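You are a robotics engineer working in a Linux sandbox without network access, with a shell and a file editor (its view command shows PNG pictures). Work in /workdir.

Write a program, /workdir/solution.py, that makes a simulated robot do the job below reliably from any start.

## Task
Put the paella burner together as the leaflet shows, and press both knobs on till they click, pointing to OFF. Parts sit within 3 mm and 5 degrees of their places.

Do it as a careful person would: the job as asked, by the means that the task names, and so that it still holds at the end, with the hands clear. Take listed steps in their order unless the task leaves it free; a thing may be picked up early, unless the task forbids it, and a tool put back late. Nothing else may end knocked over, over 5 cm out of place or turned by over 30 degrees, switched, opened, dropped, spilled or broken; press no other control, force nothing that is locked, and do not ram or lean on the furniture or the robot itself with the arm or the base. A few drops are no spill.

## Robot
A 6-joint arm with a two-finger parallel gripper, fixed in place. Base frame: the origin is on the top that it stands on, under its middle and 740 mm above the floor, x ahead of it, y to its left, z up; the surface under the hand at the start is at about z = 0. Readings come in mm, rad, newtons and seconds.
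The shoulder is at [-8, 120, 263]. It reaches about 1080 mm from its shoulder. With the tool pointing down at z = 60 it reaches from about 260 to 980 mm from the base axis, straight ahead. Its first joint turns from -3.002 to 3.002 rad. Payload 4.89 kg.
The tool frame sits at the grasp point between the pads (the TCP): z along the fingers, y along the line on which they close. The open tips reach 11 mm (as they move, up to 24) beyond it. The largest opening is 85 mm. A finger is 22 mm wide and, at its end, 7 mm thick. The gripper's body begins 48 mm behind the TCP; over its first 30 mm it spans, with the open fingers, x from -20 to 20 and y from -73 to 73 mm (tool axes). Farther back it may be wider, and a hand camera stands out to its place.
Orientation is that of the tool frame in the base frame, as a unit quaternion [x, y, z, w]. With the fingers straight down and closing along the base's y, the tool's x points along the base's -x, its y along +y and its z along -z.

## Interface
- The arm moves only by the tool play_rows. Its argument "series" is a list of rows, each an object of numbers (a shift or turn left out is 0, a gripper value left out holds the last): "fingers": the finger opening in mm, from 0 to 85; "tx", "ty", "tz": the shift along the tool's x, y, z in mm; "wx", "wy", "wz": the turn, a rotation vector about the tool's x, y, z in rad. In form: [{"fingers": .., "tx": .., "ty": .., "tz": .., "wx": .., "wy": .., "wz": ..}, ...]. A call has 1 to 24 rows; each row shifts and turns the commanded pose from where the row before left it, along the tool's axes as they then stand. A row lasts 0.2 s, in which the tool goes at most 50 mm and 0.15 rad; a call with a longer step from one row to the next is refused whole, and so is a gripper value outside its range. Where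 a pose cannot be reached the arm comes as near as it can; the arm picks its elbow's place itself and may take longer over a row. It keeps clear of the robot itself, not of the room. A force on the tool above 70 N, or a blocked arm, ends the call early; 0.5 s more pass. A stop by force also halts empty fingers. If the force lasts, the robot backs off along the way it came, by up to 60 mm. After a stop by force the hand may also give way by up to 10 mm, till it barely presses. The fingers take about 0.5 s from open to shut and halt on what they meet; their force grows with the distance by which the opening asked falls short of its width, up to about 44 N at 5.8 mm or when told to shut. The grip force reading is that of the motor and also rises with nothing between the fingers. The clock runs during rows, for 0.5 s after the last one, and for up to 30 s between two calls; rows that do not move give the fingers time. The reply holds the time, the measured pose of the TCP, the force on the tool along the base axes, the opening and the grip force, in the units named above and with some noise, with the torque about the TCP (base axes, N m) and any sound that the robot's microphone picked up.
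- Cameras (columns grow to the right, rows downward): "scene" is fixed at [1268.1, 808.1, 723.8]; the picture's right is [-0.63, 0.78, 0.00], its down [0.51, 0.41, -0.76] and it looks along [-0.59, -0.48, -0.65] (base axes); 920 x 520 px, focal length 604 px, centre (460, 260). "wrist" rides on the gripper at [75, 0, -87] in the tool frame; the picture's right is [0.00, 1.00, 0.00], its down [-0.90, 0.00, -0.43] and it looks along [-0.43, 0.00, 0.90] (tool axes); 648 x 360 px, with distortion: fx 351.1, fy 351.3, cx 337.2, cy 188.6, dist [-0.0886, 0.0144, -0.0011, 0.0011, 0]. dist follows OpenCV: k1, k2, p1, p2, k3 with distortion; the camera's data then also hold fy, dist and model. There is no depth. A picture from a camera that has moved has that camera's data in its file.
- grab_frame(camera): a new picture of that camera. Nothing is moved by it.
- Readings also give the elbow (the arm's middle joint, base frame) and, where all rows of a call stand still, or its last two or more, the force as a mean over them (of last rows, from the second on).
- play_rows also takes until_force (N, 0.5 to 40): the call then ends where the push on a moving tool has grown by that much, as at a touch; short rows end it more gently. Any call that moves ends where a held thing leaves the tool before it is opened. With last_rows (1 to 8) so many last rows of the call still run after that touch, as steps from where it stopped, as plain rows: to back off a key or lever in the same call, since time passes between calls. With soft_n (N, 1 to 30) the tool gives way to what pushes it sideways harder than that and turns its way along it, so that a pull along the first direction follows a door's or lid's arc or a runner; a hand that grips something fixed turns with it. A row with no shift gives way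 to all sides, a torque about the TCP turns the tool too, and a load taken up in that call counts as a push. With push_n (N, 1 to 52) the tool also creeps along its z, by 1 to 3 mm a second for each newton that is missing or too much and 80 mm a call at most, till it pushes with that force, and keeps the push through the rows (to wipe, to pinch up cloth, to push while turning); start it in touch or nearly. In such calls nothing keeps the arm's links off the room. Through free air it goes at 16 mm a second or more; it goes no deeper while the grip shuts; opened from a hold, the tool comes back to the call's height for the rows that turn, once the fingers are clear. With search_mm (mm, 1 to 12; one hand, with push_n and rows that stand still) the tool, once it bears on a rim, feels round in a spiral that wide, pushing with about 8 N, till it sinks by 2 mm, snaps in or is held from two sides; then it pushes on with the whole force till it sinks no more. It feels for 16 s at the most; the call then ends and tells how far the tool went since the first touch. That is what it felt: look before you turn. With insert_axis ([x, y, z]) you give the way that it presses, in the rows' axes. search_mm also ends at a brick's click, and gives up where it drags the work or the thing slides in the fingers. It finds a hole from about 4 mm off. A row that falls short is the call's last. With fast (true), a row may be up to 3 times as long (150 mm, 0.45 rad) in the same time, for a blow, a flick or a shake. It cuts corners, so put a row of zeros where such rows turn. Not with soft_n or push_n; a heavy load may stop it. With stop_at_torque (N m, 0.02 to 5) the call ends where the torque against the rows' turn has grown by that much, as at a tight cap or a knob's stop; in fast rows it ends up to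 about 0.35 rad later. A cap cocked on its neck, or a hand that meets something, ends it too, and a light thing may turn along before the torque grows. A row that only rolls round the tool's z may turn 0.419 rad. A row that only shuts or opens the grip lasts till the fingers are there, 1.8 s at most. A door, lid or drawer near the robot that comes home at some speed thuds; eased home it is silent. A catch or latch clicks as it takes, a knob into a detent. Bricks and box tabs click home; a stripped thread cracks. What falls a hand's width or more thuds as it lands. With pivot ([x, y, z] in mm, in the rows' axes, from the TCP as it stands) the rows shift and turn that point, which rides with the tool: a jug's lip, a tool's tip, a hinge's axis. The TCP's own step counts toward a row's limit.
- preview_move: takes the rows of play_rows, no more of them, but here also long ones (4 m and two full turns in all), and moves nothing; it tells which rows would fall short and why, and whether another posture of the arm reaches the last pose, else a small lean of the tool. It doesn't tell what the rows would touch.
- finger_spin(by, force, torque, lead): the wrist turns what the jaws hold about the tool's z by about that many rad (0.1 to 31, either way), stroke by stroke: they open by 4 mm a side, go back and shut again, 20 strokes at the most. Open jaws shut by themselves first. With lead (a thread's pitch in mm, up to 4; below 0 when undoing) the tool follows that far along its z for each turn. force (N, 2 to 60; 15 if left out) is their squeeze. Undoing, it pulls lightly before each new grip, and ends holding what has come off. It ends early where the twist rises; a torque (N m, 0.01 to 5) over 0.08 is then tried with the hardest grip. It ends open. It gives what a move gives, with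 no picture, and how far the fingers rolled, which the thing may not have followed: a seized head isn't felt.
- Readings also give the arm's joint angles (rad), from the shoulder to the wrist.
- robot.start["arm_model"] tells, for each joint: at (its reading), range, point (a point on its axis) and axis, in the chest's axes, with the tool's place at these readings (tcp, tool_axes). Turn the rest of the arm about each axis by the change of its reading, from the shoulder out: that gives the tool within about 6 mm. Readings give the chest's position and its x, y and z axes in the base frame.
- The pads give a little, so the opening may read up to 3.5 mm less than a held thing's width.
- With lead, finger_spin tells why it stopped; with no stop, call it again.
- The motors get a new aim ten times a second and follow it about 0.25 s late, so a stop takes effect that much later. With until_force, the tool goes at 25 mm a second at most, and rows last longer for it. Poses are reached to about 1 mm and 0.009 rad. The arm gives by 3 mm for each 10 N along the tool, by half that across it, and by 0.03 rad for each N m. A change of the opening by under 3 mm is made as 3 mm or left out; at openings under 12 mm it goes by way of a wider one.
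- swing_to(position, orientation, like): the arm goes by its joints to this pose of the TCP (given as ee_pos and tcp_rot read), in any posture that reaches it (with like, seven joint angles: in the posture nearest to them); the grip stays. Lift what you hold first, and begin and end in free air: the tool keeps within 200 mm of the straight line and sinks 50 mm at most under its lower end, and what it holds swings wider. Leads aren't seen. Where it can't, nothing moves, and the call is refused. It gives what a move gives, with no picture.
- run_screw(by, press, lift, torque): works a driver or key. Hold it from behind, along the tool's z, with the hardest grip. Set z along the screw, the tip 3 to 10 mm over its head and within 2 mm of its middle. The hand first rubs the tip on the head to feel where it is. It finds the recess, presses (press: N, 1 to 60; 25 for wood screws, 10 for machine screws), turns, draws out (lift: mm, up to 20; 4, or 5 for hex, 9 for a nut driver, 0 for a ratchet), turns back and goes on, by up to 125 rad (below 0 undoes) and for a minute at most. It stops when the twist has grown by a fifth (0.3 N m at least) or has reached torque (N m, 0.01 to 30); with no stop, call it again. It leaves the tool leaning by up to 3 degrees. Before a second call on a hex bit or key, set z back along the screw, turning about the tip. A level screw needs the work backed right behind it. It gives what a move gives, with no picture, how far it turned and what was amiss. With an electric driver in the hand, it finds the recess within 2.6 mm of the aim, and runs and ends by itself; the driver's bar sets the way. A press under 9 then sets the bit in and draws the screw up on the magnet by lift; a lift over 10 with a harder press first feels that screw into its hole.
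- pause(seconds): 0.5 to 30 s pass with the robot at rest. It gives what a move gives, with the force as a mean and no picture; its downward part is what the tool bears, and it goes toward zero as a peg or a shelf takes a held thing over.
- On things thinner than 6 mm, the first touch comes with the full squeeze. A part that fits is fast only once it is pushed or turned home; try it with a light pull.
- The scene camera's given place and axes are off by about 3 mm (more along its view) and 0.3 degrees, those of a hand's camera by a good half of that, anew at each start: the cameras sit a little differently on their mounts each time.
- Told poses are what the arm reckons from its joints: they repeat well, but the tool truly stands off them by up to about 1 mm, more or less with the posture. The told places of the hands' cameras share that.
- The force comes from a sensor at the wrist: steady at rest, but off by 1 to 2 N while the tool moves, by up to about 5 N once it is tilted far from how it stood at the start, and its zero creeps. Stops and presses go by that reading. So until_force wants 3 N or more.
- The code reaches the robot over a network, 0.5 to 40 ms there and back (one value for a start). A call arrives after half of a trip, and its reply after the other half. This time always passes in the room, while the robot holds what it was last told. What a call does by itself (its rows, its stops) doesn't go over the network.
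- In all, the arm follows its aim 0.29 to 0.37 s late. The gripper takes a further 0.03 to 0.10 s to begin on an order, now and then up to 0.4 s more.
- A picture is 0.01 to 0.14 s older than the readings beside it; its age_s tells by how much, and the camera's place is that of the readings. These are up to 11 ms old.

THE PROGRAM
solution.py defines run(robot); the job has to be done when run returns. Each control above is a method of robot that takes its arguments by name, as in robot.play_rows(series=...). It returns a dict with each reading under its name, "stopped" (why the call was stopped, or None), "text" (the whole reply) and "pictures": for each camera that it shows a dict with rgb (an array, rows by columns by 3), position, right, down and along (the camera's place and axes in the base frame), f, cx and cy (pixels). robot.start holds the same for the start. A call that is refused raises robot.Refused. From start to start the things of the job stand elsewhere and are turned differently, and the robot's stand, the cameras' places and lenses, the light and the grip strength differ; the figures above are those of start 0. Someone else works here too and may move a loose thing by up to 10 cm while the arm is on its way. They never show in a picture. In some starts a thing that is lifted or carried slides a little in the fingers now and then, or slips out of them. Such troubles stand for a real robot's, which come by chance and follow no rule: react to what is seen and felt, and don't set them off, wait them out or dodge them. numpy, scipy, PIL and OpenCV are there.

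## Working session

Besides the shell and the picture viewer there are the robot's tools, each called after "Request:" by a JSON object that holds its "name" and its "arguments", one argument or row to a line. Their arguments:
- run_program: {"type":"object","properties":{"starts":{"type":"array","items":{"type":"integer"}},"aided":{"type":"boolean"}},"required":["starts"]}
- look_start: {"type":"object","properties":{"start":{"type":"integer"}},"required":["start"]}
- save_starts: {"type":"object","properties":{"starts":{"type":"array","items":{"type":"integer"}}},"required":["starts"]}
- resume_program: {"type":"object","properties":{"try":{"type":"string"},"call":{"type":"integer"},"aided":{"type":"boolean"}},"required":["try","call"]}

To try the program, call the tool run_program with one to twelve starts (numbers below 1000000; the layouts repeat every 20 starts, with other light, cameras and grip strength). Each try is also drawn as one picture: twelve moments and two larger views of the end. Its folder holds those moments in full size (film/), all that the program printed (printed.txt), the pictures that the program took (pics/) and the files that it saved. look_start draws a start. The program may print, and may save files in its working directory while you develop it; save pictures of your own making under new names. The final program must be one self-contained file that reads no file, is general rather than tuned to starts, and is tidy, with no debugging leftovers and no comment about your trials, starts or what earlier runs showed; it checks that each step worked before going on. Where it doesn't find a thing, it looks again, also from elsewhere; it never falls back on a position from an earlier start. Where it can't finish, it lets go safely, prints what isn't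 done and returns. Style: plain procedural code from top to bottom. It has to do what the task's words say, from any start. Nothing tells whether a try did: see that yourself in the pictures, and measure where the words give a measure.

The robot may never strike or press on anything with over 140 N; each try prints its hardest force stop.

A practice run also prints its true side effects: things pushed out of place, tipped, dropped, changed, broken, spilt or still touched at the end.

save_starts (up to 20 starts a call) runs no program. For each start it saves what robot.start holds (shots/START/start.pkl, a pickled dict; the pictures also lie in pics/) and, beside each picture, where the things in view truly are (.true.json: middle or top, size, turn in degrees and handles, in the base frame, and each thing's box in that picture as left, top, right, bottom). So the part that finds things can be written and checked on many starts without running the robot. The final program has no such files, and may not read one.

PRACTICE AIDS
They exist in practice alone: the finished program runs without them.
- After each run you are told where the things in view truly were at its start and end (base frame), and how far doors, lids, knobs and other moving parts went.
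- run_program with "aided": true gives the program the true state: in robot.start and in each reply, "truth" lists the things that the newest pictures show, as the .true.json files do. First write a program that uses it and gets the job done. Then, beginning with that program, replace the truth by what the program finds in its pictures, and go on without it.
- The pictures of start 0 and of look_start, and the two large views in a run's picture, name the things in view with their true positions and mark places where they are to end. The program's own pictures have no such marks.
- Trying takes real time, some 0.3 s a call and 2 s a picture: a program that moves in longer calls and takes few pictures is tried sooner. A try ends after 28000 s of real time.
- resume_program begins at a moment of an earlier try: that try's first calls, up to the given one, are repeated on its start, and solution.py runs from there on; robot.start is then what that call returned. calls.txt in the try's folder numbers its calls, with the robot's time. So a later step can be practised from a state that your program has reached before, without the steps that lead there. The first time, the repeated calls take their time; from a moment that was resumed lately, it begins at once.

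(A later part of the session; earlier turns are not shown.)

```bash
cd /workdir && sed -n 800,1200p solution.py
```

```text
def support_template(T):
    core = np.vstack([grid([0], [0], (-18, -9)), grid((-3, 3), (-3, 3), (4, 16, 29)), grid(range(14, 50, 10), [0], (22, 30)),
                      grid(range(53, 84, 7), [0], [30])])
    return dark_template("support", T, core)


def knob_template(T):
    core = np.vstack([circle(11, 8)[1:] + 5 * Z, grid((-9, -3), [0], [20])])
    return dark_template("knob", T, core, [(4, -1, 24), (4, 1, 24), (8, 0, 24)] if T[2, 2] > 0.9 else ())


# The ways in which a part may rest, each with its template. The first three need nothing but the table.
ON_SIDE = [pose((0, 0, 8), turn(Y * 2.9 * DEG) @ turn(X * side * 90 * DEG)) for side in (1, -1)]
RESTS = {"support": ON_SIDE + [pose((0, 0, 22.8), turn(Y * 32 * DEG)), pose((0, 0, 30)), pose((0, 0, -18)),
                               pose((0, 0, 34), turn(X * np.pi)), pose((0, 0, 8), turn(-Y * 90 * DEG))],
         "knob": [np.eye(4)] + [pose((0, 0, 16.3), turn(Y * side * 92.9 * DEG)) for side in (1, -1)]
         + [pose((0, 0, 16.9), turn(X * side * 118.6 * DEG)) for side in (1, -1)] + [pose((0, 0, 24), turn(X * np.pi))],
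         "small ring": [np.eye(4)], "large ring": [np.eye(4)]}
TEMPLATES = {"support": [support_template(T) for T in RESTS["support"]], "knob": [knob_template(T) for T in RESTS["knob"]],
             "frame": [frame_template()], "leaflet": [leaflet_template()], "holder": [holder_template()],
             "small ring": [ring_template("small ring", np.eye(4))], "large ring": [ring_template("large ring", np.eye(4))],
             "table": [marks("wood", 0.6, np.vstack([border(635, 335, 0, 50), border(400, 150, 0, 100)]))
                       + marks("wood", -0.4, border(670, 370, 0, 50))],
             "table's edge": [[mark for d in (-24, -12, -4, 4, 12, 24) for mark in marks("wood", -np.sign(d) / 6, border(650 + d, 350 + d, 0, 40))]],
             "rice box": [marks("white", 0.3, grid((-35, 0, 35), (-15, 15), (72, 150))) + marks("wood", 0.15, grid((-40, 0, 40), [-50], [0]))
                          + marks("red", 0.25, grid(range(-40, 41, 20), [-32], [12])) + marks("wood", 0.1, grid((-75, 75), [-30], [0]))
                          + marks("wood", -0.2, grid((-35, 0, 35), (-15, 15), [12]))]}


# ---------------------------------------------------------------- finding things

def middle_of(thing):
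    return apply(thing["T"], SKIN[thing["kind"]].mean(0))


def things_of(job, kind):
    return [thing for thing in job["things"] if thing["kind"] == kind]


def seat_pose(job, kind, seat):
    return job["frame"]["T"] @ SEATS[kind][seat]


def free_seats(job, kind):
    return [seat for seat in range(len(SEATS[kind])) if all(t.get("seat") != seat for t in things_of(job, kind))]


def peg_offsets(part, target):
    """How far each of a part's pegs is from its place, in the target's axes."""
    return apply(inv(target) @ part["T"], PEGS[part["kind"]]) - PEGS[part["kind"]]


def seat_of(job, part):
    """The seat that a part has entered with all its pegs, or None."""
    kind = part["kind"]
    for seat in range(len(SEATS[kind])):
        target = seat_pose(job, kind, seat)
        offsets, angles = peg_offsets(part, target), rotvec(inv(target) @ part["T"])
        if (norm(offsets[:, :2], axis=1).max() < 2.5 and -3 < offsets[:, 2].max() < DEPTH[kind] - 2.5
                and abs(angles[2]) < 4 * DEG and norm(angles[:2]) < 7 * DEG):
            return seat
    return None


def seen_values(views, maps, points, solids):
    """The sum of the maps' values at some points over all views that show them, and the number of those views."""
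    total, count = np.zeros(len(points)), np.zeros(len(points))
    for view, image in zip(views, maps):
        seen = in_sight(view, points, solids)
        total, count = total + seen * sample(image, project(view, points)[None])[0], count + seen
    return total, count


def flame_hole_turn(name, T, views, others):
    """The small turn that lays a ring's flame holes on those in the views, and how clearly they show."""
    holes, angles = FLAME_HOLES[name], every(0.25)
    scene, darkness, total, count = placed(SOLIDS[name], T) + others, [], 0, 0
    for view in views:
        red = cv2.GaussianBlur(view["rgb"][..., 0].astype(np.float32), (0, 0), 0.6)
        darkness.append(1 - red / np.maximum(cv2.morphologyEx(red, cv2.MORPH_CLOSE, np.ones((11, 11))), 1))
    for side in (-1, 1):
        row = circle(RADIUS[name] + side * 4.3, len(angles)) + 38.6 * Z
        values, seen = seen_values(views, darkness, apply(T, row), scene)
        values -= seen * values.sum() / max(seen.sum(), 1)
        total, count = total - side * (values * np.exp(1j * holes * angles)).sum(), count + seen.sum()
    return np.angle(total) / holes, abs(total) / max(count, 200)


def spigot_turn(name, T, views, others):
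    """Of the turns that keep the flame holes in place, the one that shows brass at the spigot, and its lead over the next."""
    turns = every(360 / FLAME_HOLES[name])[:FLAME_HOLES[name]]
    spigot = np.vstack([circle(8, 12) + (*SPIGOT[name], z) for z in (3, 7, 11, 15)])
    tube, brass, scores = placed(SOLIDS[name][:-3], T) + others, [], []
    for view in views:
        level = np.log(cv2.GaussianBlur(view["rgb"].astype(np.float32), (0, 0), 0.7) + 8)
        yellow = level[..., 1] - level[..., 2]
        brass.append(ramp(yellow - np.median(yellow[colour_maps(view)["wood"] > 0]), 0.3, 0.8).astype(np.float32))
    values, seen = seen_values(views, brass, np.vstack([apply(T @ flat_pose(0, 0, 0, a), spigot) for a in turns]), tube)
    scores = values.reshape(len(turns), -1).sum(1) / (seen.reshape(len(turns), -1).sum(1) + 8)
    return turns[scores.argmax()], np.diff(np.sort(scores)[-2:])[0]


def colour_share(kind, T, views, others):
    """How much of a part's visible surface has the part's colour."""
    maps = [colour_maps(view)["red" if kind in RADIUS else "dark"] for view in views]
    points = apply(T, SKIN[kind][::max(len(SKIN[kind]) // 400, 1)])
    values, seen = seen_values(views, maps, points, placed(SOLIDS[kind], T) + others)
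    return 0.5 + 0.5 * values.sum() / (seen.sum() + 5)


def refine(kind, T, views, others, sigma=LOOSE, axes=None, reaches=REACHES):
    """The quality of a part's fit and its fitted pose. A ring's turn comes from its flame holes."""
    if kind in RADIUS and axes is None:
        sigma = np.r_[sigma[:5], 1e-4]
    fitted, share, _ = fit(kind, T, views, others, sigma, axes, reaches)
    if kind in RADIUS:
        fine, clearness = flame_hole_turn(kind, fitted, views, others)
        fitted = fitted @ flat_pose(0, 0, 0, fine if clearness > 0.008 else 0)
    return share * colour_share(kind, fitted, views, others), fitted


def possible(job, part, T):
    """Whether a part can be at T: neither sunk into the table nor where another one is known to be."""
    points, middle = apply(inv(job["table"]) @ T, SKIN[part["kind"]]), middle_of(dict(part, T=T))
    sunk = (points[:, 2] < -12) & (np.abs(points[:, :2]) < (625, 320)).all(1)
    return not sunk.any() and all(norm(middle_of(t) - middle) > 10 for t in things_of(job, part["kind"]) if t is not part)


def best_fits(job, part, guesses, views, reaches=REACHES):
    """The (quality, pose) that some guesses at a part's pose lead to, the best first."""
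    others = solids_of(job, [part])
    fits = [refine(part["kind"], T, views, others, reaches=reaches) for T in guesses]
    return sorted(((quality * possible(job, part, T), T) for quality, T in fits), key=lambda f: -f[0])


def candidates(job, part, views, area, count, guesses):
    """Fitted (quality, pose) of the parts of this kind in an area, the best first, none inside another."""
    kind, cell = part["kind"], np.clip(min(view["T"][2, 3] for view in views) / 170, 1.5, 3)
    yaws = every({"support": 5, "knob": 15}.get(kind, 360))
    found = search(views, TEMPLATES[kind], area, cell, yaws, solids_of(job, [part]), count + 1, 25)
    best = []
    for quality, T in best_fits(job, part, guesses + [T @ RESTS[kind][n] for score, n, T in found[:7 * count] if score > 0.45], views):
        body = cKDTree(apply(T, SKIN[kind])[:, :2])
        if all((body.query(apply(B, SKIN[kind][::9])[:, :2])[0] < 2).mean() < 0.3 for _, B in best):
            best.append((quality, T))
    return best


def tumbled(job, part, views, area):
    """Quality and pose of the best fit of a part that lies at any slant and height, as after a fall onto something."""
    kind, others = part["kind"], solids_of(job, [part])
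    if kind == "support":
        template, turns = support_template, [turn(Y * pitch * DEG) @ turn(X * roll) for pitch in range(-60, 61, 20) for roll in every(45)]
    elif kind == "knob":
        template, turns = knob_template, [turn(Y * tilt * DEG) @ turn(Z * spin) for tilt in range(0, 181, 30) for spin in every(45)]
    else:
        template, turns = partial(ring_template, kind), [turn(Y * tilt * DEG) for tilt in range(0, 41, 8)]
    rests = [pose(Z * (height - (SKIN[kind] @ R[2]).min()), R) for R in turns for height in range(0, 97, 16)]
    masks = others if kind in RADIUS else [s for s in others if s["paint"] not in ("red", "white")]
    found = search(views, [template(T) for T in rests], area, 3, every(10 if kind == "support" else 20), masks)
    best = best_fits(job, part, [T @ rests[n] for _, n, T in found[:40]], views, (12, *REACHES))[0][1]
    centre, turns = SKIN[kind].mean(0), [turn(Z * yaw) @ rest[:3, :3] for rest in RESTS[kind] for yaw in every(30)]
    return best_fits(job, part, [best] + [pose(apply(best, centre) - R @ centre, R) for R in turns], views, (12, *REACHES))[0]


def table_area(job, margin=0):
    return apply(job["table"], border(650 + margin, 350 + margin, 0, 10))


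def move_frame(job, T):
    """The parts that sit on the frame go along with it."""
    change = T @ inv(job["frame"]["T"])
    for thing in job["things"]:
        if thing is job["frame"] or "seat" in thing:
            thing["T"] = change @ thing["T"]


def track_frame(job, views, slack=1.5):
    """Correct the frame's pose from some views. Returns whether they show it about where it was."""
    frame, sigma = job["frame"], np.array([slack, slack, 0.03, 2e-4, 2e-4, slack / 200])
    T, share, _ = fit("frame", frame["T"], views, solids_of(job, [frame]), sigma)
    if share > 0.5:
        move_frame(job, T)
    return share > 0.5


def find_frame(job, views, area):
    others = solids_of(job, [t for t in job["things"] if t["kind"] not in BULKY and t is not job["held"]])
    found = raised(search(views, TEMPLATES["frame"], area, 4, every(2), others)[0][2], job["frame"]["T"][2, 3])
    guesses = [job["frame"]["T"]] + [found @ flat_pose(0, 0, 0, yaw) for yaw in every(120)]
    T, share, _ = max((fit("frame", guess, views, others, ON_TABLE) for guess in guesses), key=lambda f: f[1])
    if share > 0.42:
        move_frame(job, T)
    return share > 0.42


def locate_frame(job):
    """Find the frame near where it was or, failing that, anywhere on the table."""
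    frame = job["frame"]
    views = look_at(job, apply(frame["T"], (60, 0, 50)), 480, 8 * DEG)
    return bool(views and find_frame(job, views, around(frame["T"][:3, 3], 150))) or find_frame(job, sweep(job), table_area(job))


def measure_frame(job):
    """Locate the frame and measure it from close by. Returns the views, or none if they don't show it."""
    views = []
    if locate_frame(job):
        for x, distance, slant in ((170, 250, 25), (30, 340, 25)):
            views += look_at(job, apply(job["frame"]["T"], (x, 0, 60)), distance, slant * DEG, views)
    return views if views and track_frame(job, views, 6) else []


def find_leaflet(table, views, cell):
    """Score and pose of the leaflet, which stands about parallel to the wall."""
    yaws = heading(table[:3, 0]) + np.arange(-24, 25, cell / 3) * DEG
    score, _, T = search(views, TEMPLATES["leaflet"], apply(table, border(450, 260, 0, 10)), cell, yaws, SOLIDS["stand"])[0]
    return score, T


def find_bulky_things(job, views, cell):
    """List anew the robot's stand, the wall, the leaflet and the rice box."""
    poses = {"stand": np.eye(4), "wall": job["table"], "leaflet": find_leaflet(job["table"], views, cell)[1]}
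    job["things"] = [t for t in job["things"] if t["kind"] not in BULKY] + [{"kind": kind, "T": T} for kind, T in poses.items()]
    by_the_wall = apply(job["table"], grid((-610, 610), (120, 310), [0]))
    score, _, T = search(views, TEMPLATES["rice box"], by_the_wall, 6, every(10), solids_of(job))[0]
    if score > 0.45:
        job["things"].append({"kind": "rice box", "T": T})


def first_look(job):
    """The table, the frame and the bulky things, roughly, from the fixed camera. The leaflet tells where the wall is."""
    views = [look_from_afar(job)]
    table = search(views, TEMPLATES["table"], around(np.zeros(2), 800), 12, every(2, 180))[0][2]
    job["table"] = max((table @ flat_pose(0, 0, 0, yaw) for yaw in every(180)), key=lambda T: find_leaflet(T, views, 6)[0])
    job["frame"] = {"kind": "frame", "T": search(views, TEMPLATES["frame"], table_area(job), 5, every(3), SOLIDS["stand"])[0][2]}
    job["things"] = [job["frame"]]
    find_bulky_things(job, views, 6)


def sweep(job):
    """Pictures from high above: along the table and, with the camera turned, back again. Each sweep has other stops."""
    toward = np.sign(apply(inv(job["table"]), job["tool"][:3, 3])[0]) or 1
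    shift, slant = (((0, 0), 8), ((-70, -90), 20), ((50, 70), 0))[job["sweeps"] % 3]
    job["sweeps"] += 1
    views = []
    for x, y, across in [(x, -90, 0) for x in range(480, -481, -240)] + [(x, -170, 90) for x in (-330, 0, 330)]:
        bearing = heading(job["table"][:3, 0]) + across * DEG
        target = apply(job["table"], (toward * x + shift[0], y + shift[1], 0))
        views += look_at(job, target, 520, slant * DEG, bearings=(bearing, bearing + np.pi))
    return views or [look_from_afar(job)]


def calibrate(job):
    """Find how the hand's camera truly sits, from views all round the frame. Returns whether they agree."""
    frame, views = job["frame"], []
    for k, (x, distance, slant) in enumerate(((170, 200, 15), (20, 260, 40), (170, 210, 38), (20, 260, 15), (100, 300, 5), (100, 230, 30))):
        views += look_at(job, apply(frame["T"], (x, 0, 50)), distance, slant * DEG, bearings=[heading(frame["T"][:3, 3]) + (k - 2.5) * 60 * DEG])
    T, share, mount = fit("frame", raised(frame["T"], TABLE_TOP - frame["T"][2, 3]), views, solids_of(job, [frame]),
                          np.array([8, 8, 0.001, 0.003, 0.003, 0.1]), reaches=(12, *REACHES, 1.5), calibrate=True)
    if share < 0.7 or len(views) < 4:
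        return False
    move_frame(job, T)
    job["mount"] = job["mount"] @ mount
    return True


def calibrated_afar(job):
    """A picture from the fixed camera, whose pose is corrected by the frame in it."""
    view = look_from_afar(job)
    _, share, mount = fit("frame", job["frame"]["T"], [view], solids_of(job, [job["frame"]]), np.full(6, 1e-4), calibrate=True)
    if share > 0.7:
        job["scene mount"], view["T"] = job["scene mount"] @ mount, view["T"] @ mount
    return view


def survey(job):
    """Look the table over and list anew all that lies about on it."""
    views, table = sweep(job), job["table"]
    job["things"] = [t for t in job["things"] if t["kind"] in BULKY + ("frame",) or "seat" in t]
    yaws = heading(table[:3, 0]) + np.linspace(-3, 3, 13) * DEG
    job["table"] = search(views, TEMPLATES["table's edge"], around(table[:3, 3], 70), 4, yaws, SOLIDS["stand"])[0][2]
    find_bulky_things(job, views + [calibrated_afar(job)], 3)
    for kind in ("large ring", "small ring", "knob", "support"):
        seats = [seat_pose(job, kind, seat) for seat in free_seats(job, kind)]
        found = candidates(job, {"kind": kind}, views, table_area(job, 25), len(seats), seats) if seats else []
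        job["things"] += [{"kind": kind, "T": T, "setbacks": 0, "presses": 0} for quality, T in found[:len(seats)] if quality > 0.3]
    score, _, T = search(views, TEMPLATES["holder"], table_area(job), 3, every(4), solids_of(job))[0]
    if score > 0.2:
        job["things"].append({"kind": "holder", "T": fit("holder", T, views, solids_of(job), ON_TABLE)[0]})


def settled(job, part, views, quality, T):
    """A small part that lies nearly as it would on the bare table is fitted as lying so, if the views allow."""
    kind, others = part["kind"], solids_of(job, [part])
    for rest in RESTS[kind] if kind not in RADIUS else []:
        tilt = T[:3, :3] @ rest[:3, :3].T
        if tilt[2, 2] > np.cos(10 * DEG) and abs(T[2, 3] - rest[2, 3]) < 6:
            flat = flat_pose(*T[:2, 3], TABLE_TOP, heading(tilt[:, 0])) @ rest
            found = refine(kind, flat, views, others, ON_TABLE, pose(flat[:3, 3]))
            if found[0] > quality - 0.04:
                return found
    return quality, T


def locate(job, part, views, reach):
    """Update a part's pose from close views. Returns whether it is clearly there."""
    seats = [seat_pose(job, part["kind"], seat) for seat in free_seats(job, part["kind"])]
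    quality, T = best_fits(job, part, [part["T"]] + [S for S in seats if gap(S, part["T"])[0] < reach], views)[0]
    if quality < 0.7:
        quality, T = candidates(job, part, views, around(middle_of(part), reach), 1, [T])[0]
    quality, T = settled(job, part, views, quality, T)
    if quality > 0.45:
        part["T"] = T
    return quality > 0.45


def inspect(job, part):
    """Look at a part closely from two or more sides. Returns the views if its pose is now well known, else none."""
    kind = part["kind"]
    distance = {"large ring": 330, "small ring": 230}.get(kind, 200)
    for height, reach in ((distance + 40, 160), (480, 320)):
        views = look_at(job, middle_of(part), height, 12 * DEG)
        if views and locate(job, part, views, reach):
            break
    else:
        return []
    for _ in range(4):
        views += look_at(job, middle_of(part), distance, 38 * DEG, views)
        if len(views) < 2 or not locate(job, part, views, 90):
            return []
        if kind not in RADIUS or seat_of(job, part) is not None:
            return views
        others = solids_of(job, [part])
        clearness = flame_hole_turn(kind, part["T"], views, others)[1]
        coarse, lead = spigot_turn(kind, part["T"], views, others)
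        part["T"] = part["T"] @ flat_pose(0, 0, 0, coarse)
        if clearness > 0.008 and lead > 0.15:
            return views
    return []


def find_fallen(job, part):
    """Search from three sides for a part that is not in any of its usual poses. Returns whether it was found."""
    target, views = np.r_[middle_of(part)[:2], 40], []
    for slant in (10, 32, 32):
        views += look_at(job, target, 400 if part["kind"] in RADIUS else 300, slant * DEG, views)
    if len(views) < 2:
        return False
    track_frame(job, views)
    quality, T = tumbled(job, part, views, around(target, 150))
    if quality > 0.45:
        part["T"] = T
    return quality > 0.45


# ---------------------------------------------------------------- grips

def grips_at(tip, closing, pointing, width, cost, inserts=True, aside=(0, 0, 0)):
    """The two grips whose fingertips end at a point of a part, coming in a little aside; T is the tool in the part's axes."""
    return [{"T": pose(tip - fingertip(width) * pointing, np.c_[np.cross(y, pointing), y, pointing]),
             "width": width, "cost": cost, "inserts": inserts, "aside": aside} for y in (closing, -closing)]


def ring_grips(name):
    """A round tube turns between the pads, so they take in a leg as well; only the light ring can do without."""
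    grips = []
    for leg, cost in zip(PEGS[name], (0, 2, 2)):
        for lean in np.array([0, 14, -14, 28, -28]) * DEG:
            for height, extra in ((10, 0), (14, 3)):
                grips += grips_at(leg + height * Z, unit(leg), -turn(unit(leg) * lean) @ Z, 18, cost + extra + 4 * abs(lean))
    for out in circle(1, 12) if name == "small ring" else []:
        for along, across in ((0, 0), (25, 0), (-25, 0), (0, 20), (0, -20), (0, 40), (0, -40)):
            lean = turn(out * along * DEG) @ turn(np.cross(Z, out) * across * DEG)
            grips += grips_at(RADIUS[name] * out + 30 * Z - 13 * lean @ Z, lean @ out, -lean @ Z, 20, 4 + abs(along + across) / 20, False)
    return grips


def knob_grips():
    grips = []
    for lean in np.arange(-165, 181, 15) * DEG:
        for closing, width, cost in ((Y, 12.4, 0), (X, 31, 2)):
            pointing = -turn(closing * lean) @ Z
            if abs(lean) < 50 * DEG:
                grips += grips_at(Z * (9 + 11 * abs(np.sin(lean))), closing, pointing, width, cost + 3 * abs(lean))
            else:
                grips += grips_at(Z * 18 + 5 * pointing, closing, pointing, width, cost + 3, False)
                grips += grips_at(Z * 5 + 6 * pointing, closing, pointing, 32, 6, False)
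    return grips


def support_grips():
    grips = []
    for lean in np.arange(-60, 61, 15) * DEG:
        pointing = -turn(Y * lean) @ Z
        for x, z, cost in [(2, 21, 0), (2, 33, 2)] + [(11, 24, 2)] * int(lean > 20 * DEG):
            grips += grips_at(np.array([x, 0, z]) + 12 * pointing, Y, pointing, 16, cost + abs(lean))
    for lean in np.array([-150, -120, -90, 90, 120, 150, 180]) * DEG:
        pointing = -turn(Y * lean) @ Z
        grips += grips_at(np.array([0, 0, 17]) + 8 * pointing, Y, pointing, 16, 3, False)
    for up in (Y, -Y):
        for lean in np.arange(-40, 61, 10) * DEG:
```

```bash
cd /workdir && sed -n 1200,1630p solution.py
```

```text
        for lean in np.arange(-40, 61, 10) * DEG:
            # Along the arm, on the head: the fingers pass just under the arm and end just over the table.
            pointing, across = -np.cos(lean) * up - np.sin(lean) * Z, np.cos(lean) * Z - np.sin(lean) * up
            offset = 18.2 * np.cos(lean) - 4 * abs(np.sin(lean)) - 12.5
            depth = (5.2 - offset * np.sin(lean) - 11 * abs(np.sin(lean))) / np.cos(lean)
            grips += grips_at(offset * across + depth * pointing, X, pointing, 16, 2 + 2 * abs(lean - 40 * DEG), lean > 25 * DEG, -3 * Z)
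        for lean in np.array([0, 20, -20, 40, -40]) * DEG:
            pointing, rise = -np.cos(lean) * up + np.sin(lean) * X, 11 * abs(np.sin(lean))
            for x, depth, cost in ((30, 3.5, 2), (42, 2.9, 5), (54, 2.3, 8)):
                grips += grips_at(np.array([x, 0, 26.1]) + (rise - depth) * up, Z, pointing, 15.8, cost + 4 * abs(lean), False)
            grips += grips_at(np.array([8 * np.sin(lean), 0, 5]) + (rise - 4.5) * up, Z, pointing, 58, 9 + 2 * abs(lean), False)
    return grips


def passes_part(kind, grip):
    """Whether the open hand stays off the part itself."""
    local = apply(inv(grip["T"]), SKIN[kind])
    return all((local @ s["planes"][:, :3].T + s["planes"][:, 3]).max(1).min() > 0.8 for s in hand_solids(round(grip["width"]) + 8))


GRIPS = {"small ring": ring_grips("small ring"), "large ring": ring_grips("large ring"), "support": support_grips(), "knob": knob_grips()}
GRIPS = {kind: [g for g in grips if passes_part(kind, g)] for kind, grips in GRIPS.items()}
STAND_OFF = 55.0


# ---------------------------------------------------------------- planning a move

def access(room, kind, T, grip):
    """Cost and opening for a grip on a part at T, or None. The hand comes and goes along its fingers, and rises shut."""
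    tool = T @ grip["T"]
    if tool[2, 2] > -0.4 or any(clearance(room, raised(tool, up), grip["width"]) < 1.2 for up in (0, DEPTH[kind] + 8)):
        return None
    best = None
    for spare, cost in ((16, 0), (8, 0.7)):
        opening = grip["width"] + spare
        near, *further = (clearance(room, tool @ pose(-Z * back), opening) for back in (0, 14, 32, STAND_OFF))
        cost += 3 / max(near, 1) + 8 / max(further[-1], 1) + 2 * (1 + tool[2, 2]) + 3 * max(0.7 - joints_for(tool)[2], 0)
        if min(near, *further) >= 1.2 and further[-1] > 5 and (best is None or cost < best["cost"]):
            best = {"cost": cost, "opening": opening, "short": 0}
    return best


def seating(room, kind, target, grip):
    """As access, for setting a part into a seat; where the fingers need the room, it is let go a little short."""
    if grip["inserts"] and clearance(room, raised(target, DEPTH[kind] + 35) @ grip["T"], grip["width"]) > 6:
        for short in {"knob": [0], "support": [0, 7, 9, 11, 13]}.get(kind, [0, 3, 4.5, 5.5]):
            way = access(room, kind, raised(target, short), grip)
            if way:
                return dict(way, cost=way["cost"] + short / 5, short=short)
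    return None


def room_around(job, room, spots):
    """How far some spots on the table are from the things on it and from its edge."""
    edge = ((650, 350) - np.abs(apply(inv(job["table"]), spots)[:, :2])).min(1) - 30
    return np.minimum(cKDTree(room["points"][room["points"][:, 2] < 130, :2]).query(spots[:, :2])[0], edge)


def stopovers(job, part, room):
    """For each of some free spots on the table, the best first: the poses in which a part can lie there, with their costs."""
    kind, here = part["kind"], middle_of(part)
    centre = SKIN[kind].mean(0)
    spots = np.vstack([apply(job["table"], grid(range(-600, 601, 30), range(-300, 301, 30), [12])), (*here[:2], 12)])
    free = room_around(job, room, spots) - norm(SKIN[kind] - centre, axis=1).max()
    costs = norm(spots - here, axis=1) / 250 + np.abs(norm(spots, axis=1) - 560) / 150 + 40 / np.clip(free, 1, 70)
    for _ in range(6):
        k = costs.argmin()
        if free[k] > 12 and np.isfinite(costs[k]):
            poses = [flat_pose(0, 0, TABLE_TOP, yaw) @ rest for rest in RESTS[kind][:3 if kind == "support" else None] for yaw in every(30)]
            yield [(pose((spots[k] - apply(T, centre)) * (1, 1, 0)) @ T, costs[k] + 3 * (0.5 < T[2, 2] < 0.9)) for T in poses]
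        costs[norm(spots - spots[k], axis=1) < 80] = np.inf


def first_feasible(part, room, moves):
    """The cheapest of some moves for which there is a way from the part to its target."""
    kind, barred = part["kind"], []
    for move in sorted(moves, key=lambda m: m["cost"]):
        grip = move["grip"]
        if len(barred) < 8 and sum(grip is g for g in barred) < 2:
            start, goal = raised(part["T"], DEPTH[kind] + 8) @ grip["T"], raised(move["target"], DEPTH[kind] + 35) @ grip["T"]
            if plan_way(room, start, goal, grip["width"], apply(inv(grip["T"]), SKIN[kind][::3])):
                return move
            barred.append(grip)
    return None


def cost_table(ways):
    return np.array([[way["cost"] if way else np.inf for way in row] for row in ways])


def plan_move(job, part, brush=0.0):
    """The next move of a part: to a seat or, where no one grip will do for that, to a pose on the table that leads on.

    On their way to the part, the fingers may brush its neighbours by so much.
    """
    kind, room, tight, grips = part["kind"], obstacles(job, part), obstacles(job, part, -brush), GRIPS[part["kind"]]
    prices = np.array([grip["cost"] + 2 * sum(grip is g for g in job["failed grips"]) for grip in grips])
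    takes = {k: {"grip": grip, "taking": way, "cost": prices[k] + way["cost"]}
             for k, grip in enumerate(grips) for way in [access(tight, kind, part["T"], grip)] if way}
    seats = {seat: seat_pose(job, kind, seat) for seat in free_seats(job, kind)}
    move = first_feasible(part, room, [dict(take, seat=seat, target=T, leaving=way, cost=take["cost"] + way["cost"])
                                       for seat, T in seats.items() for take in takes.values()
                                       for way in [seating(room, kind, T, take["grip"])] if way])
    if move or not takes:
        return move
    to_seat = cost_table([[seating(room, kind, T, grip) for grip in grips] for T in seats.values()]).min(0)
    stops, ways = [], []
    for poses in stopovers(job, part, room):
        stops += poses
        ways += [[access(room, kind, T, grip) for grip in grips] for T, _ in poses]
        table, remaining = cost_table(ways), to_seat
        for _ in range(3):
            # What is left to do from each stop, and with each grip, allowing for one more change of grip each time.
            onward = np.array([cost + 8 for _, cost in stops]) + (table + prices + remaining).min(1)
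            remaining = np.minimum(to_seat, (table + onward[:, None]).min(0))
        move = first_feasible(part, room, [dict(take, seat=None, target=T, leaving=ways[n][k], cost=take["cost"] + table[n, k] + onward[n])
                                           for n, (T, _) in enumerate(stops) for k, take in takes.items()
                                           if np.isfinite(table[n, k] + onward[n])])
        if move:
            return move
    return None


def plan_push(job, part):
    """Tool poses from and to which the shut fingers push a part to a roomier place, or None."""
    kind, room, whole, centre = part["kind"], obstacles(job, part), obstacles(job), middle_of(part)
    body, shifts = apply(part["T"], SKIN[kind][::3]), []
    for direction in circle(1, 16):
        gaps = [min(room[key].query(body + d * direction)[0].min() for key in ("fine", "bulky")) for d in range(0, 101, 10)]
        shifts += [10 * k * direction for k in (4, 7, 10) if min(gaps[:k + 1]) > min(gaps[0] - 1.5, 4)]
    spots = centre + np.reshape(shifts, (-1, 3))
    free = room_around(job, room, spots)
    within_reach = np.array([any(access(room, kind, pose(shift) @ part["T"], grip) for grip in GRIPS[kind]) for shift in shifts])
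    costs = np.abs(norm(spots[:, :2], axis=1) - 560) / 5 - np.minimum(free, RADIUS.get(kind, 30) + 80) - 100 * within_reach
    leans = [np.eye(3)] + [turn(axis * lean * DEG) for lean in (25, 45) for axis in circle(1, 8)]
    for k in [k for k in costs.argsort() if free[k] > 15][:14]:
        direction, offsets = unit(shifts[k]), body - centre
        lane = np.abs(offsets @ np.cross(Z, direction)) < 18
        behind = 30 - RADIUS[kind] if kind in RADIUS else 17 - (offsets[lane] @ direction).min(initial=0)
        for R in [lean @ turn(Z * yaw) @ turn(Y * np.pi) for lean in leans for yaw in every(45)]:
            height = max(centre[2] - 15, body[:, 2].min() + 3 + 11 * norm(R[:2, 2]))
            start = pose((*(centre - behind * direction)[:2], height), R) @ pose(-Z * fingertip(0))
            end = pose(shifts[k]) @ start
            if (all(clearance(whole, start @ pose(-Z * back), 0) > 1.5 + back / 12 for back in (0, 14, 32, STAND_OFF))
                    and all(clearance(room, P, 0) > 2 for P in straight(start, end, 10) + straight(end, end @ pose(-Z * STAND_OFF)))
                    and plan_way(whole, job["aim"], start @ pose(-Z * STAND_OFF), 0)):
                return start, end
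    return None


# ---------------------------------------------------------------- handling a part

# How a held part may have moved, as (penalty, guesses, leeway), in axes at the pads with y along the closing and z down.
SLIDES = [pose(Z * depth) for depth in (0, 5, 10, 15)]
SHIFTS = [pose(X * 5), pose(-X * 5)] + [pose(rotation=turn(Y * angle * DEG)) for angle in (10, -10, 22, -22)]
SAGS = [pose(rotation=turn(axis * angle * DEG)) for axis, angle in ((X, 8), (X, -8), (X, 18), (X, -18), (Z, 6), (Z, -6))]
SMALL_PART_SLIPS = [(0, SLIDES[:1], (1, 0.3, 0.1, 0.002, 0.01, 0.004)), (0.06, SLIDES, (0.1, 0.3, 4, 0.002, 0.01, 0.004)),
                    (0.22, SLIDES + SHIFTS, (3, 0.3, 3, 0.004, 0.1, 0.006))]
RING_SLIPS = [(0, SLIDES[:1], (1, 0.5, 1, 0.1, 0.1, 0.1)), (0.08, SLIDES + SHIFTS + SAGS, (3, 1, 3, 0.1, 0.1, 0.1))]


def leave(job, opening):
    """Open the fingers and draw the hand back along them."""
    job["held"] = None
    set_fingers(job, opening)
    start = job["aim"]
    glide(job, start @ pose(-Z * 12), 5)
    glide(job, start @ pose(-Z * STAND_OFF))


def see_in_hand(job, part, views):
    """Measure how the held part sits in the fingers. Returns whether it was seen."""
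    kind, tool, others = part["kind"], job["tool"], solids_of(job, [part])
    pads = tool @ pose(Z * (fingertip(job["opening"]) - (20 if kind in RADIUS else 10)), turn(Y * np.arctan2(-tool[2, 0], -tool[2, 2])))
    slips, reaches = (RING_SLIPS, (24, 16, 12, *REACHES)) if kind in RADIUS else (SMALL_PART_SLIPS, (12, *REACHES))
    score, quality, T = -1, 0, part["T"]
    for penalty, guesses, leeway in slips:
        for guess in guesses:
            if score < 0.82 - penalty:
                found = refine(kind, pads @ guess @ inv(pads) @ part["T"], views, others, np.array(leeway), pads, reaches)
                if found[0] - penalty > score:
                    score, (quality, T) = found[0] - penalty, found
    if quality > 0.35:
        part["T"], part["in hand"] = T, inv(tool) @ T
    return quality > 0.35


def take(job, part, move):
    """Grip a part and lift it. Returns whether it is held."""
    grip, kind, opening = move["grip"], part["kind"], move["taking"]["opening"]
    set_fingers(job, opening)
    if not travel(job, part["T"] @ pose(grip["aside"]) @ grip["T"] @ pose(-Z * STAND_OFF)):
        return False
    quality, T = refine(kind, part["T"], [look(job)], solids_of(job, [part]), np.repeat([0.1, 0.001], 3))
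    if quality < 0.3:
        return False
    goal, beside = T @ grip["T"], T @ pose(grip["aside"]) @ grip["T"]
    if glide(job, beside @ pose(-Z * 10), 5, until_force=8) and follow(job, [[beside], [goal]], 2, until_force=8):
        rest(job)
        error = inv(job["tool"]) @ goal
        set_fingers(job, 0)
        if -5.5 < job["opening"] - grip["width"] < 2.5:
            # The pads square the part up, except within their own plane.
            part["in hand"] = pose(error[:3, 3] * (1, 0, 1), turn(Y * rotvec(error)[1])) @ inv(grip["T"])
            job["held"] = part
    if job["held"] is None:
        job["failed grips"].append(grip)
        leave(job, opening)
        return False
    glide(job, raised(job["aim"], DEPTH[kind] + 8), 4)
    way = job["held"] and way_up(obstacles(job, part), job["aim"], 110, job["opening"], load_of(job))
    if way and follow(job, [way], 15):
        see_in_hand(job, part, [look(job)] + ([look_from_afar(job)] if kind in RADIUS else []))
    return job["held"] is not None


def hold_at(job, part, target, height, pace, force=10):
    """Bring the held part to a height over a target. Returns whether it met nothing on the way."""
    return glide(job, raised(target, height) @ inv(part["in hand"]), pace, until_force=force) and job["held"] is part


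def lay_down(job, part, target, opening):
    """Lower the held part onto the table and let it go. Returns whether it got there."""
    if not travel(job, raised(target, 45) @ inv(part["in hand"])):
        return False
    see_in_hand(job, part, [look(job)] + ([look_from_afar(job)] if part["kind"] in RADIUS else []))
    if hold_at(job, part, target, 8, 5):
        hold_at(job, part, target, -5, 1.2, 7)
    if job["held"] is None or peg_offsets(part, target)[:, 2].min() > 12:
        return False
    leave(job, opening)
    return True


def set_aside(job, part):
    """Get rid of the held part: on a free spot or, if there is none, by lowering it where it is."""
    room, grip = obstacles(job, part), {"T": inv(part["in hand"]), "width": job["opening"] + 2}
    for poses in stopovers(job, part, room):
        ways = [(way["cost"] + cost + gap(T, part["T"])[1], way["opening"], T)
                for T, cost in poses for way in [access(room, part["kind"], T, grip)] if way]
        for _, opening, T in sorted(ways, key=lambda way: way[0])[:2]:
            if job["held"] is None or lay_down(job, part, T, opening):
                return
    if job["held"] is part:
        glide(job, raised(job["aim"], -job["aim"][2, 3]), 3, until_force=7)
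        leave(job, job["opening"] + 16)


def line_up(job, part, seat):
    """Bring the held part just over its seat, by pictures that show both. Returns what went wrong, if anything."""
    kind = part["kind"]
    for height in (DEPTH[kind] + 12, DEPTH[kind] + 5):
        views = [look(job)]
        if job["held"] is part and not track_frame(job, views):
            return "frame"
        if job["held"] is None or not see_in_hand(job, part, views + ([calibrated_afar(job)] if kind in RADIUS else [])):
            return "part"
        if not hold_at(job, part, seat_pose(job, kind, seat), height, 4):
            return "way"
    return None


def insert(job, part, seat, short):
    """Lower the held part into its seat, feeling for the hole if it stops early. Returns whether it went in."""
    kind, target = part["kind"], seat_pose(job, part["kind"], seat)
    entered = {"knob": 6, "support": 19}.get(kind, 8)
    hold_at(job, part, target, short - 0.5, 1.5)
    rest(job)
    if job["held"] is part and peg_offsets(part, target)[:, 2].mean() > (entered if kind in RADIUS else short + 4):
        play(job, [{"tz": 0.0}], push_n=9, search_mm=4, insert_axis=(-job["tool"][2, :3]).tolist())
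        rest(job)
        job["aim"] = job["tool"]
    if job["held"] is None or peg_offsets(part, target)[:, 2].mean() > entered:
        return False
    if kind == "knob" and press_till_click(job):
        job["clicked"].add(seat)
    return kind != "knob" or seat in job["clicked"] or peg_offsets(part, target)[0, 2] < 3


def press_till_click(job):
    """Push straight down, harder and harder, until a click is heard, and ease off again. Returns whether it was."""
    snaps, zero, start = job["snaps"], rest(job)[2], job["aim"]
    for depth in np.arange(2, 20, 1.3):
        glide(job, raised(start, -depth), 1.5)
        force = rest(job)[2] - zero
        if job["snaps"] > snaps or force > 38:
            break
    glide(job, raised(job["aim"], 0.3 * max(force, 0)), 2)
    return job["snaps"] > snaps


def put_in(job, part, seat, grip):
    """Carry the held part to a seat, set it in and let it go. Returns whether that worked."""
    kind = part["kind"]
    for _ in range(4):
        target = seat_pose(job, kind, seat)
        leaving = seating(obstacles(job, part), kind, target, grip)
        if not (leaving and travel(job, raised(target, DEPTH[kind] + 35) @ inv(part["in hand"]))):
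            return False
        trouble = line_up(job, part, seat)
        if not trouble and insert(job, part, seat, leaving["short"]):
            leave(job, leaving["opening"])
            return True
        glide(job, raised(job["aim"], DEPTH[kind] + 15), 4)
        if trouble == "part" or (trouble == "frame" and not measure_frame(job)) or job["held"] is None:
            return False
    return False


def push_clear(job, part, start, end):
    """Push a part that the hand cannot take where it lies a little way along the table."""
    set_fingers(job, 0)
    if travel(job, start @ pose(-Z * STAND_OFF)):
        if glide(job, start, 5, until_force=8):
            glide(job, end, 5, until_force=12)
            part["T"] = job["aim"] @ inv(start) @ part["T"]
            glide(job, blend(job["aim"], start, 5 / max(gap(job["aim"], start)[0], 5)), 5)
        glide(job, job["aim"] @ pose(-Z * STAND_OFF), 10)


def press_home(job, part, seat):
    """Push down with the shut fingertips on a part that is in its seat but not yet home."""
    kind, room = part["kind"], obstacles(job, part)
    offsets = peg_offsets(part, seat_pose(job, kind, seat))[:, 2]
    top = apply(part["T"], (*PEGS[kind][offsets.argmax(), :2], {"knob": 24, "support": 34}.get(kind, 39)))
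    poses = [pose(top, turn(Z * yaw) @ turn(Y * (np.pi + lean * DEG))) @ pose(-Z * fingertip(0)) for lean in (0, 20) for yaw in every(30)]
    T = max(poses, key=lambda P: min(clearance(room, raised(P, up), 0) for up in (-offsets.max(), 30)) - 20 * P[2, 2] - gap(P, job["tool"])[1])
    set_fingers(job, 0)
    if travel(job, raised(T, 25)):
        glide(job, raised(T, -offsets.max() - 10), 1.5, until_force=15)
        if kind == "knob" and (press_till_click(job) or part["presses"]):
            job["clicked"].add(seat)
        glide(job, raised(T, 25), 8)
    part["presses"] += 1


# ---------------------------------------------------------------- the job

def is_home(job, part, seat):
    target = seat_pose(job, part["kind"], seat)
    return (peg_offsets(part, target)[:, 2].max() < 2 and gap(target, part["T"])[1] < 4.5 * DEG
            and (part["kind"] != "knob" or seat in job["clicked"]))


def move_part(job, part):
    """Take a part to a seat or a better place; one that is hemmed in is pushed free. Returns whether it got on."""
    move, done = plan_move(job, part), False
    push = None if move else plan_push(job, part)
    if push:
        push_clear(job, part, *push)
        return False
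    move = move or plan_move(job, part, brush=3)
    if move and take(job, part, move):
        part["presses"] = 0
        if move["seat"] is None:
            done = lay_down(job, part, move["target"], move["leaving"]["opening"])
        else:
            done = put_in(job, part, move["seat"], move["grip"])
    if job["held"] is part:
        set_aside(job, part)
    return done


def advance(job, part):
    """Look at a part and do the next thing that it needs. Returns False if it is not to be seen."""
    views = inspect(job, part) or inspect(job, part) or (find_fallen(job, part) and inspect(job, part))
    if not views:
        return False
    if part["T"][2, 3] > 45 and not track_frame(job, views):
        measure_frame(job)
    seat = seat_of(job, part)
    if seat is not None and is_home(job, part, seat):
        part["seat"] = seat
    elif seat is not None and part["presses"] < 2:
        press_home(job, part, seat)
    else:
        part["setbacks"] += not move_part(job, part)
        job["last"] = part
    return True


def fit_all(job, kind):
    """Fill the seats of one kind. Returns whether all are filled."""
    for _ in range(6 + 6 * len(SEATS[kind])):
        if not free_seats(job, kind):
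            break
        loose = [part for part in things_of(job, kind) if "seat" not in part]
        # The part just handled comes first, then those that are not upright, as they suit fewer seats.
        part = min(loose, key=lambda p: (p["setbacks"] - 1.5 * (p is job["last"]), p["T"][2, 2]), default=None)
        if part is None or not advance(job, part):
            measure_frame(job)
            survey(job)
    return not free_seats(job, kind)


def check_burner(job):
    """Look the whole burner over; a part that does not show in its place counts as loose again."""
    views = measure_frame(job)
    for part in [thing for thing in job["things"] if "seat" in thing]:
        quality, part["T"] = refine(part["kind"], part["T"], views, solids_of(job, [part]), np.repeat([0.5, 0.01], 3))
        if quality < 0.4 or seat_of(job, part) is None or not is_home(job, part, part["seat"]):
            del part["seat"]


def assemble(job):
    if not any(locate_frame(job) and calibrate(job) for _ in range(4)):
        return
    survey(job)
    if all(fit_all(job, kind) for kind in SEATS):
        check_burner(job)
        all(fit_all(job, kind) for kind in SEATS)


def run(robot):
    job = {"robot": robot, "held": None, "last": None, "mount": np.eye(4), "scene mount": np.eye(4),
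           "failed grips": [], "clicked": set(), "snaps": 0, "sweeps": 0}
    note(job, robot.start)
    job["aim"] = job["tool"]
    first_look(job)
    try:
        assemble(job)
    except robot.Refused as refusal:
        print("A move was refused:", refusal)
        job["aim"] = job["tool"]
    if job["held"] is not None:
        set_aside(job, job["held"])
    go_to_view(job, middle_of(job["frame"]), 480, 0)
    missing = [f"{len(free_seats(job, kind))} {kind}(s)" for kind in SEATS if free_seats(job, kind)]
    print("Not fitted: " + ", ".join(missing) if missing else "The burner is assembled.")
```

```bash
cd /workdir && cp -r src src_030 && awk 'length>128 {print FILENAME":"FNR": "$0}' src/p*.py | grep -v debug; echo; grep -n debug src/p*.py | cut -c1-170
```

```text
src/p1_models.py:152:     return [solid("black", rod((0, 0, 0), (0, 0, 6), 15.85, 32)), solid("black", bevelled(-15.2, 15.2, -6.3, 6.3, 3, 24.2, 1.1)),
src/p2_vision.py:117:     floor = np.stack(np.meshgrid(low[0] + cell * np.arange(-reach, nx + reach), low[1] + cell * np.arange(-reach, ny + reach), 0.0), -1)[:, :, 0]
src/p2_vision.py:237:             columns = [side * v @ A[:3, :3] for side, A in ((1, axes), (-1, view["T"])) for v in (g, np.cross(points - A[:3, 3], g))]
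src/p3_motion.py:16:     fine, bulky = (np.vstack([apply(t["T"], SKIN[t["kind"]]) for t in things if (t["kind"] in BULKY) == big]) for big in (False, True))
src/p3_motion.py:54:         gaps += [from_segment(room["for arm"], line[k], line[k + 1]) - radius for k, radius in ((2, 66), (3, 82), (4, 62), (5, 68), (6, 64))]
src/p3_motion.py:234:                     options.append((3 * abs(stretch - 1) + abs(lean) / 20 + 6 * alike + 1.5 * off + 0.2 * norm(q - job["joints"]), T, q))
src/p3_motion.py:237:         if len(barred) < 6 and all(norm(q[:3] - b[:3]) > 0.2 for b in barred) and clearance(room, T, job["opening"], load_of(job)) > 18:
src/p4_finding.py:12:     face = np.vstack([grid(range(-200, 201, 40), [3], [6]), [(x, 0.537 * z, z) for x in (-202, 202) for z in (30, 60, 120, 180, 240)]])
src/p4_finding.py:18:     edges = np.vstack([grid([-50], range(-60, 61, 10), [30]), grid(range(-40, 41, 10), (-68, 68), [30]), grid((42, 50), range(-60, 61, 20), [54])])
src/p4_finding.py:66:              "table's edge": [[mark for d in (-24, -12, -4, 4, 12, 24) for mark in marks("wood", -np.sign(d) / 6, border(650 + d, 350 + d, 0, 40))]],
src/p4_finding.py:67:              "rice box": [marks("white", 0.3, grid((-35, 0, 35), (-15, 15), (72, 150))) + marks("wood", 0.15, grid((-40, 0, 40), [-50], [0]))
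src/p4_finding.py:68:                           + marks("red", 0.25, grid(range(-40, 41, 20), [-32], [12])) + marks("wood", 0.1, grid((-75, 75), [-30], [0]))
src/p4_finding.py:184:     for quality, T in best_fits(job, part, guesses + [T @ RESTS[kind][n] for score, n, T in found[:7 * count] if score > 0.45], views):
src/p4_finding.py:195:         template, turns = support_template, [turn(Y * pitch * DEG) @ turn(X * roll) for pitch in range(-60, 61, 20) for roll in every(45)]
src/p4_finding.py:197:         template, turns = knob_template, [turn(Y * tilt * DEG) @ turn(Z * spin) for tilt in range(0, 181, 30) for spin in every(45)]
src/p4_finding.py:245:     return bool(views and find_frame(job, views, around(frame["T"][:3, 3], 150))) or find_frame(job, sweep(job), table_area(job))
src/p4_finding.py:280:     job["frame"] = {"kind": "frame", "T": search(views, TEMPLATES["frame"], table_area(job), 5, every(3), SOLIDS["stand"])[0][2]}
src/p4_finding.py:301:     for k, (x, distance, slant) in enumerate(((170, 200, 15), (20, 260, 40), (170, 210, 38), (20, 260, 15), (100, 300, 5), (100, 230, 30))):
src/p4_finding.py:302:         views += look_at(job, apply(frame["T"], (x, 0, 50)), distance, slant * DEG, bearings=[heading(frame["T"][:3, 3]) + (k - 2.5) * 60 * DEG])
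src/p4_finding.py:334:         job["things"] += [{"kind": kind, "T": T, "setbacks": 0, "presses": 0} for quality, T in found[:len(seats)] if quality > 0.3]
src/p5_planning.py:19:             grips += grips_at(RADIUS[name] * out + 30 * Z - 13 * lean @ Z, lean @ out, -lean @ Z, 20, 4 + abs(along + across) / 20, False)
src/p5_planning.py:51:             grips += grips_at(offset * across + depth * pointing, X, pointing, 16, 2 + 2 * abs(lean - 40 * DEG), lean > 25 * DEG, -3 * Z)
src/p5_planning.py:63:     return all((local @ s["planes"][:, :3].T + s["planes"][:, 3]).max(1).min() > 0.8 for s in hand_solids(round(grip["width"]) + 8))
src/p5_planning.py:66: GRIPS = {"small ring": ring_grips("small ring"), "large ring": ring_grips("large ring"), "support": support_grips(), "knob": knob_grips()}
src/p5_planning.py:114:             poses = [flat_pose(0, 0, TABLE_TOP, yaw) @ rest for rest in RESTS[kind][:3 if kind == "support" else None] for yaw in every(30)]
src/p5_planning.py:161:         move = first_feasible(part, room, [dict(take, seat=None, target=T, leaving=ways[n][k], cost=take["cost"] + table[n, k] + onward[n])
src/p5_planning.py:178:     within_reach = np.array([any(access(room, kind, pose(shift) @ part["T"], grip) for grip in GRIPS[kind]) for shift in shifts])
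src/p5_planning.py:190:                     and all(clearance(room, P, 0) > 2 for P in straight(start, end, 10) + straight(end, end @ pose(-Z * STAND_OFF)))
src/p6_steps.py:24:     pads = tool @ pose(Z * (fingertip(job["opening"]) - (20 if kind in RADIUS else 10)), turn(Y * np.arctan2(-tool[2, 0], -tool[2, 2])))
src/p6_steps.py:184:     poses = [pose(top, turn(Z * yaw) @ turn(Y * (np.pi + lean * DEG))) @ pose(-Z * fingertip(0)) for lean in (0, 20) for yaw in every(30)]
src/p6_steps.py:185:     T = max(poses, key=lambda P: min(clearance(room, raised(P, up), 0) for up in (-offsets.max(), 30)) - 20 * P[2, 2] - gap(P, job["tool"])[1])

src/p3_motion.py:122:    if reply.get("heard") or reply.get("stopped"): debug("      ~", reply["time"], reply.get("heard"), str(reply.get("stopped"))[:70], reply["wrist_f
src/p3_motion.py:123:    job["time"], job["reply"] = reply["time"], reply  # debug
src/p3_motion.py:169:            debug("      ~ fell short", job["aim"], job["tool"])
src/p3_motion.py:194:    if way is None: debug("      ~ no way", job["aim"], goal)
src/p4_finding.py:224:    debug("    frame", share, inv(frame["T"]) @ T)
src/p4_finding.py:235:    debug("  find frame", share, T)
src/p4_finding.py:270:    debug("  table", job["table"], "leaflet", poses["leaflet"], "rice", score, T)
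src/p4_finding.py:305:    debug("calibrate", len(views), share, T, mount)
src/p4_finding.py:317:    debug("    scene", share, mount)
src/p4_finding.py:333:        for quality, T in found[:len(seats) + 1]: debug("  found", kind, quality, T)
src/p4_finding.py:336:    debug("  holder", score, T)
src/p4_finding.py:349:            debug("    settled", quality, found[0], inv(T) @ found[1])
src/p4_finding.py:362:    debug("  locate", part["kind"], len(views), quality, T)
src/p4_finding.py:388:        debug("  ring turn", clearness, lead, part["T"])
src/p4_finding.py:403:    debug("  fallen", quality, T)
src/p6_steps.py:26:    dump("hand", job, part=part, views=views)  # debug
src/p6_steps.py:34:                    debug("    slipped" if penalty else "    in hand", quality, penalty, inv(pads) @ T @ inv(part["T"]) @ pads, job["opening"])
src/p6_steps.py:47:    debug("  before grip", quality, inv(part["T"]) @ T)
src/p6_steps.py:55:        debug("  gripped", error, job["opening"], job["reply"]["finger_force"])
src/p6_steps.py:83:    debug("  laid", inv(target) @ part["T"])
src/p6_steps.py:124:    debug("  lowered", inv(target) @ part["T"], peg_offsets(part, target)[:, 2], job["reply"]["mean force"])
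src/p6_steps.py:128:        debug("  felt", inv(target) @ part["T"], job["reply"]["mean force"])
src/p6_steps.py:143:        debug("    press", depth, force, job["tool"][:3, 3] - start[:3, 3])
src/p6_steps.py:189:        debug("  pressed", job["tool"][:3, 3] - T[:3, 3])
src/p6_steps.py:207:    if move is None: dump("none", job, part=part)  # debug
src/p6_steps.py:209:    if not move: debug("  push", push)
src/p6_steps.py:214:    debug("  move", move and [move["seat"], move["cost"], move["grip"]["cost"], move["grip"]["width"], move["taking"]["opening"], move["leaving"]["ope
src/p6_steps.py:234:    debug("  state", seat, [inv(seat_pose(job, part["kind"], s)) @ part["T"] for s in free_seats(job, part["kind"]) if gap(seat_pose(job, part["kind"]
src/p6_steps.py:253:        debug("==", kind, job["time"], part and part["T"])
src/p6_steps.py:265:        debug("check", part["kind"], quality, inv(seat_pose(job, part["kind"], part["seat"])) @ part["T"])
src/p6_steps.py:295:    debug("END", job["time"], missing, time.process_time())
```

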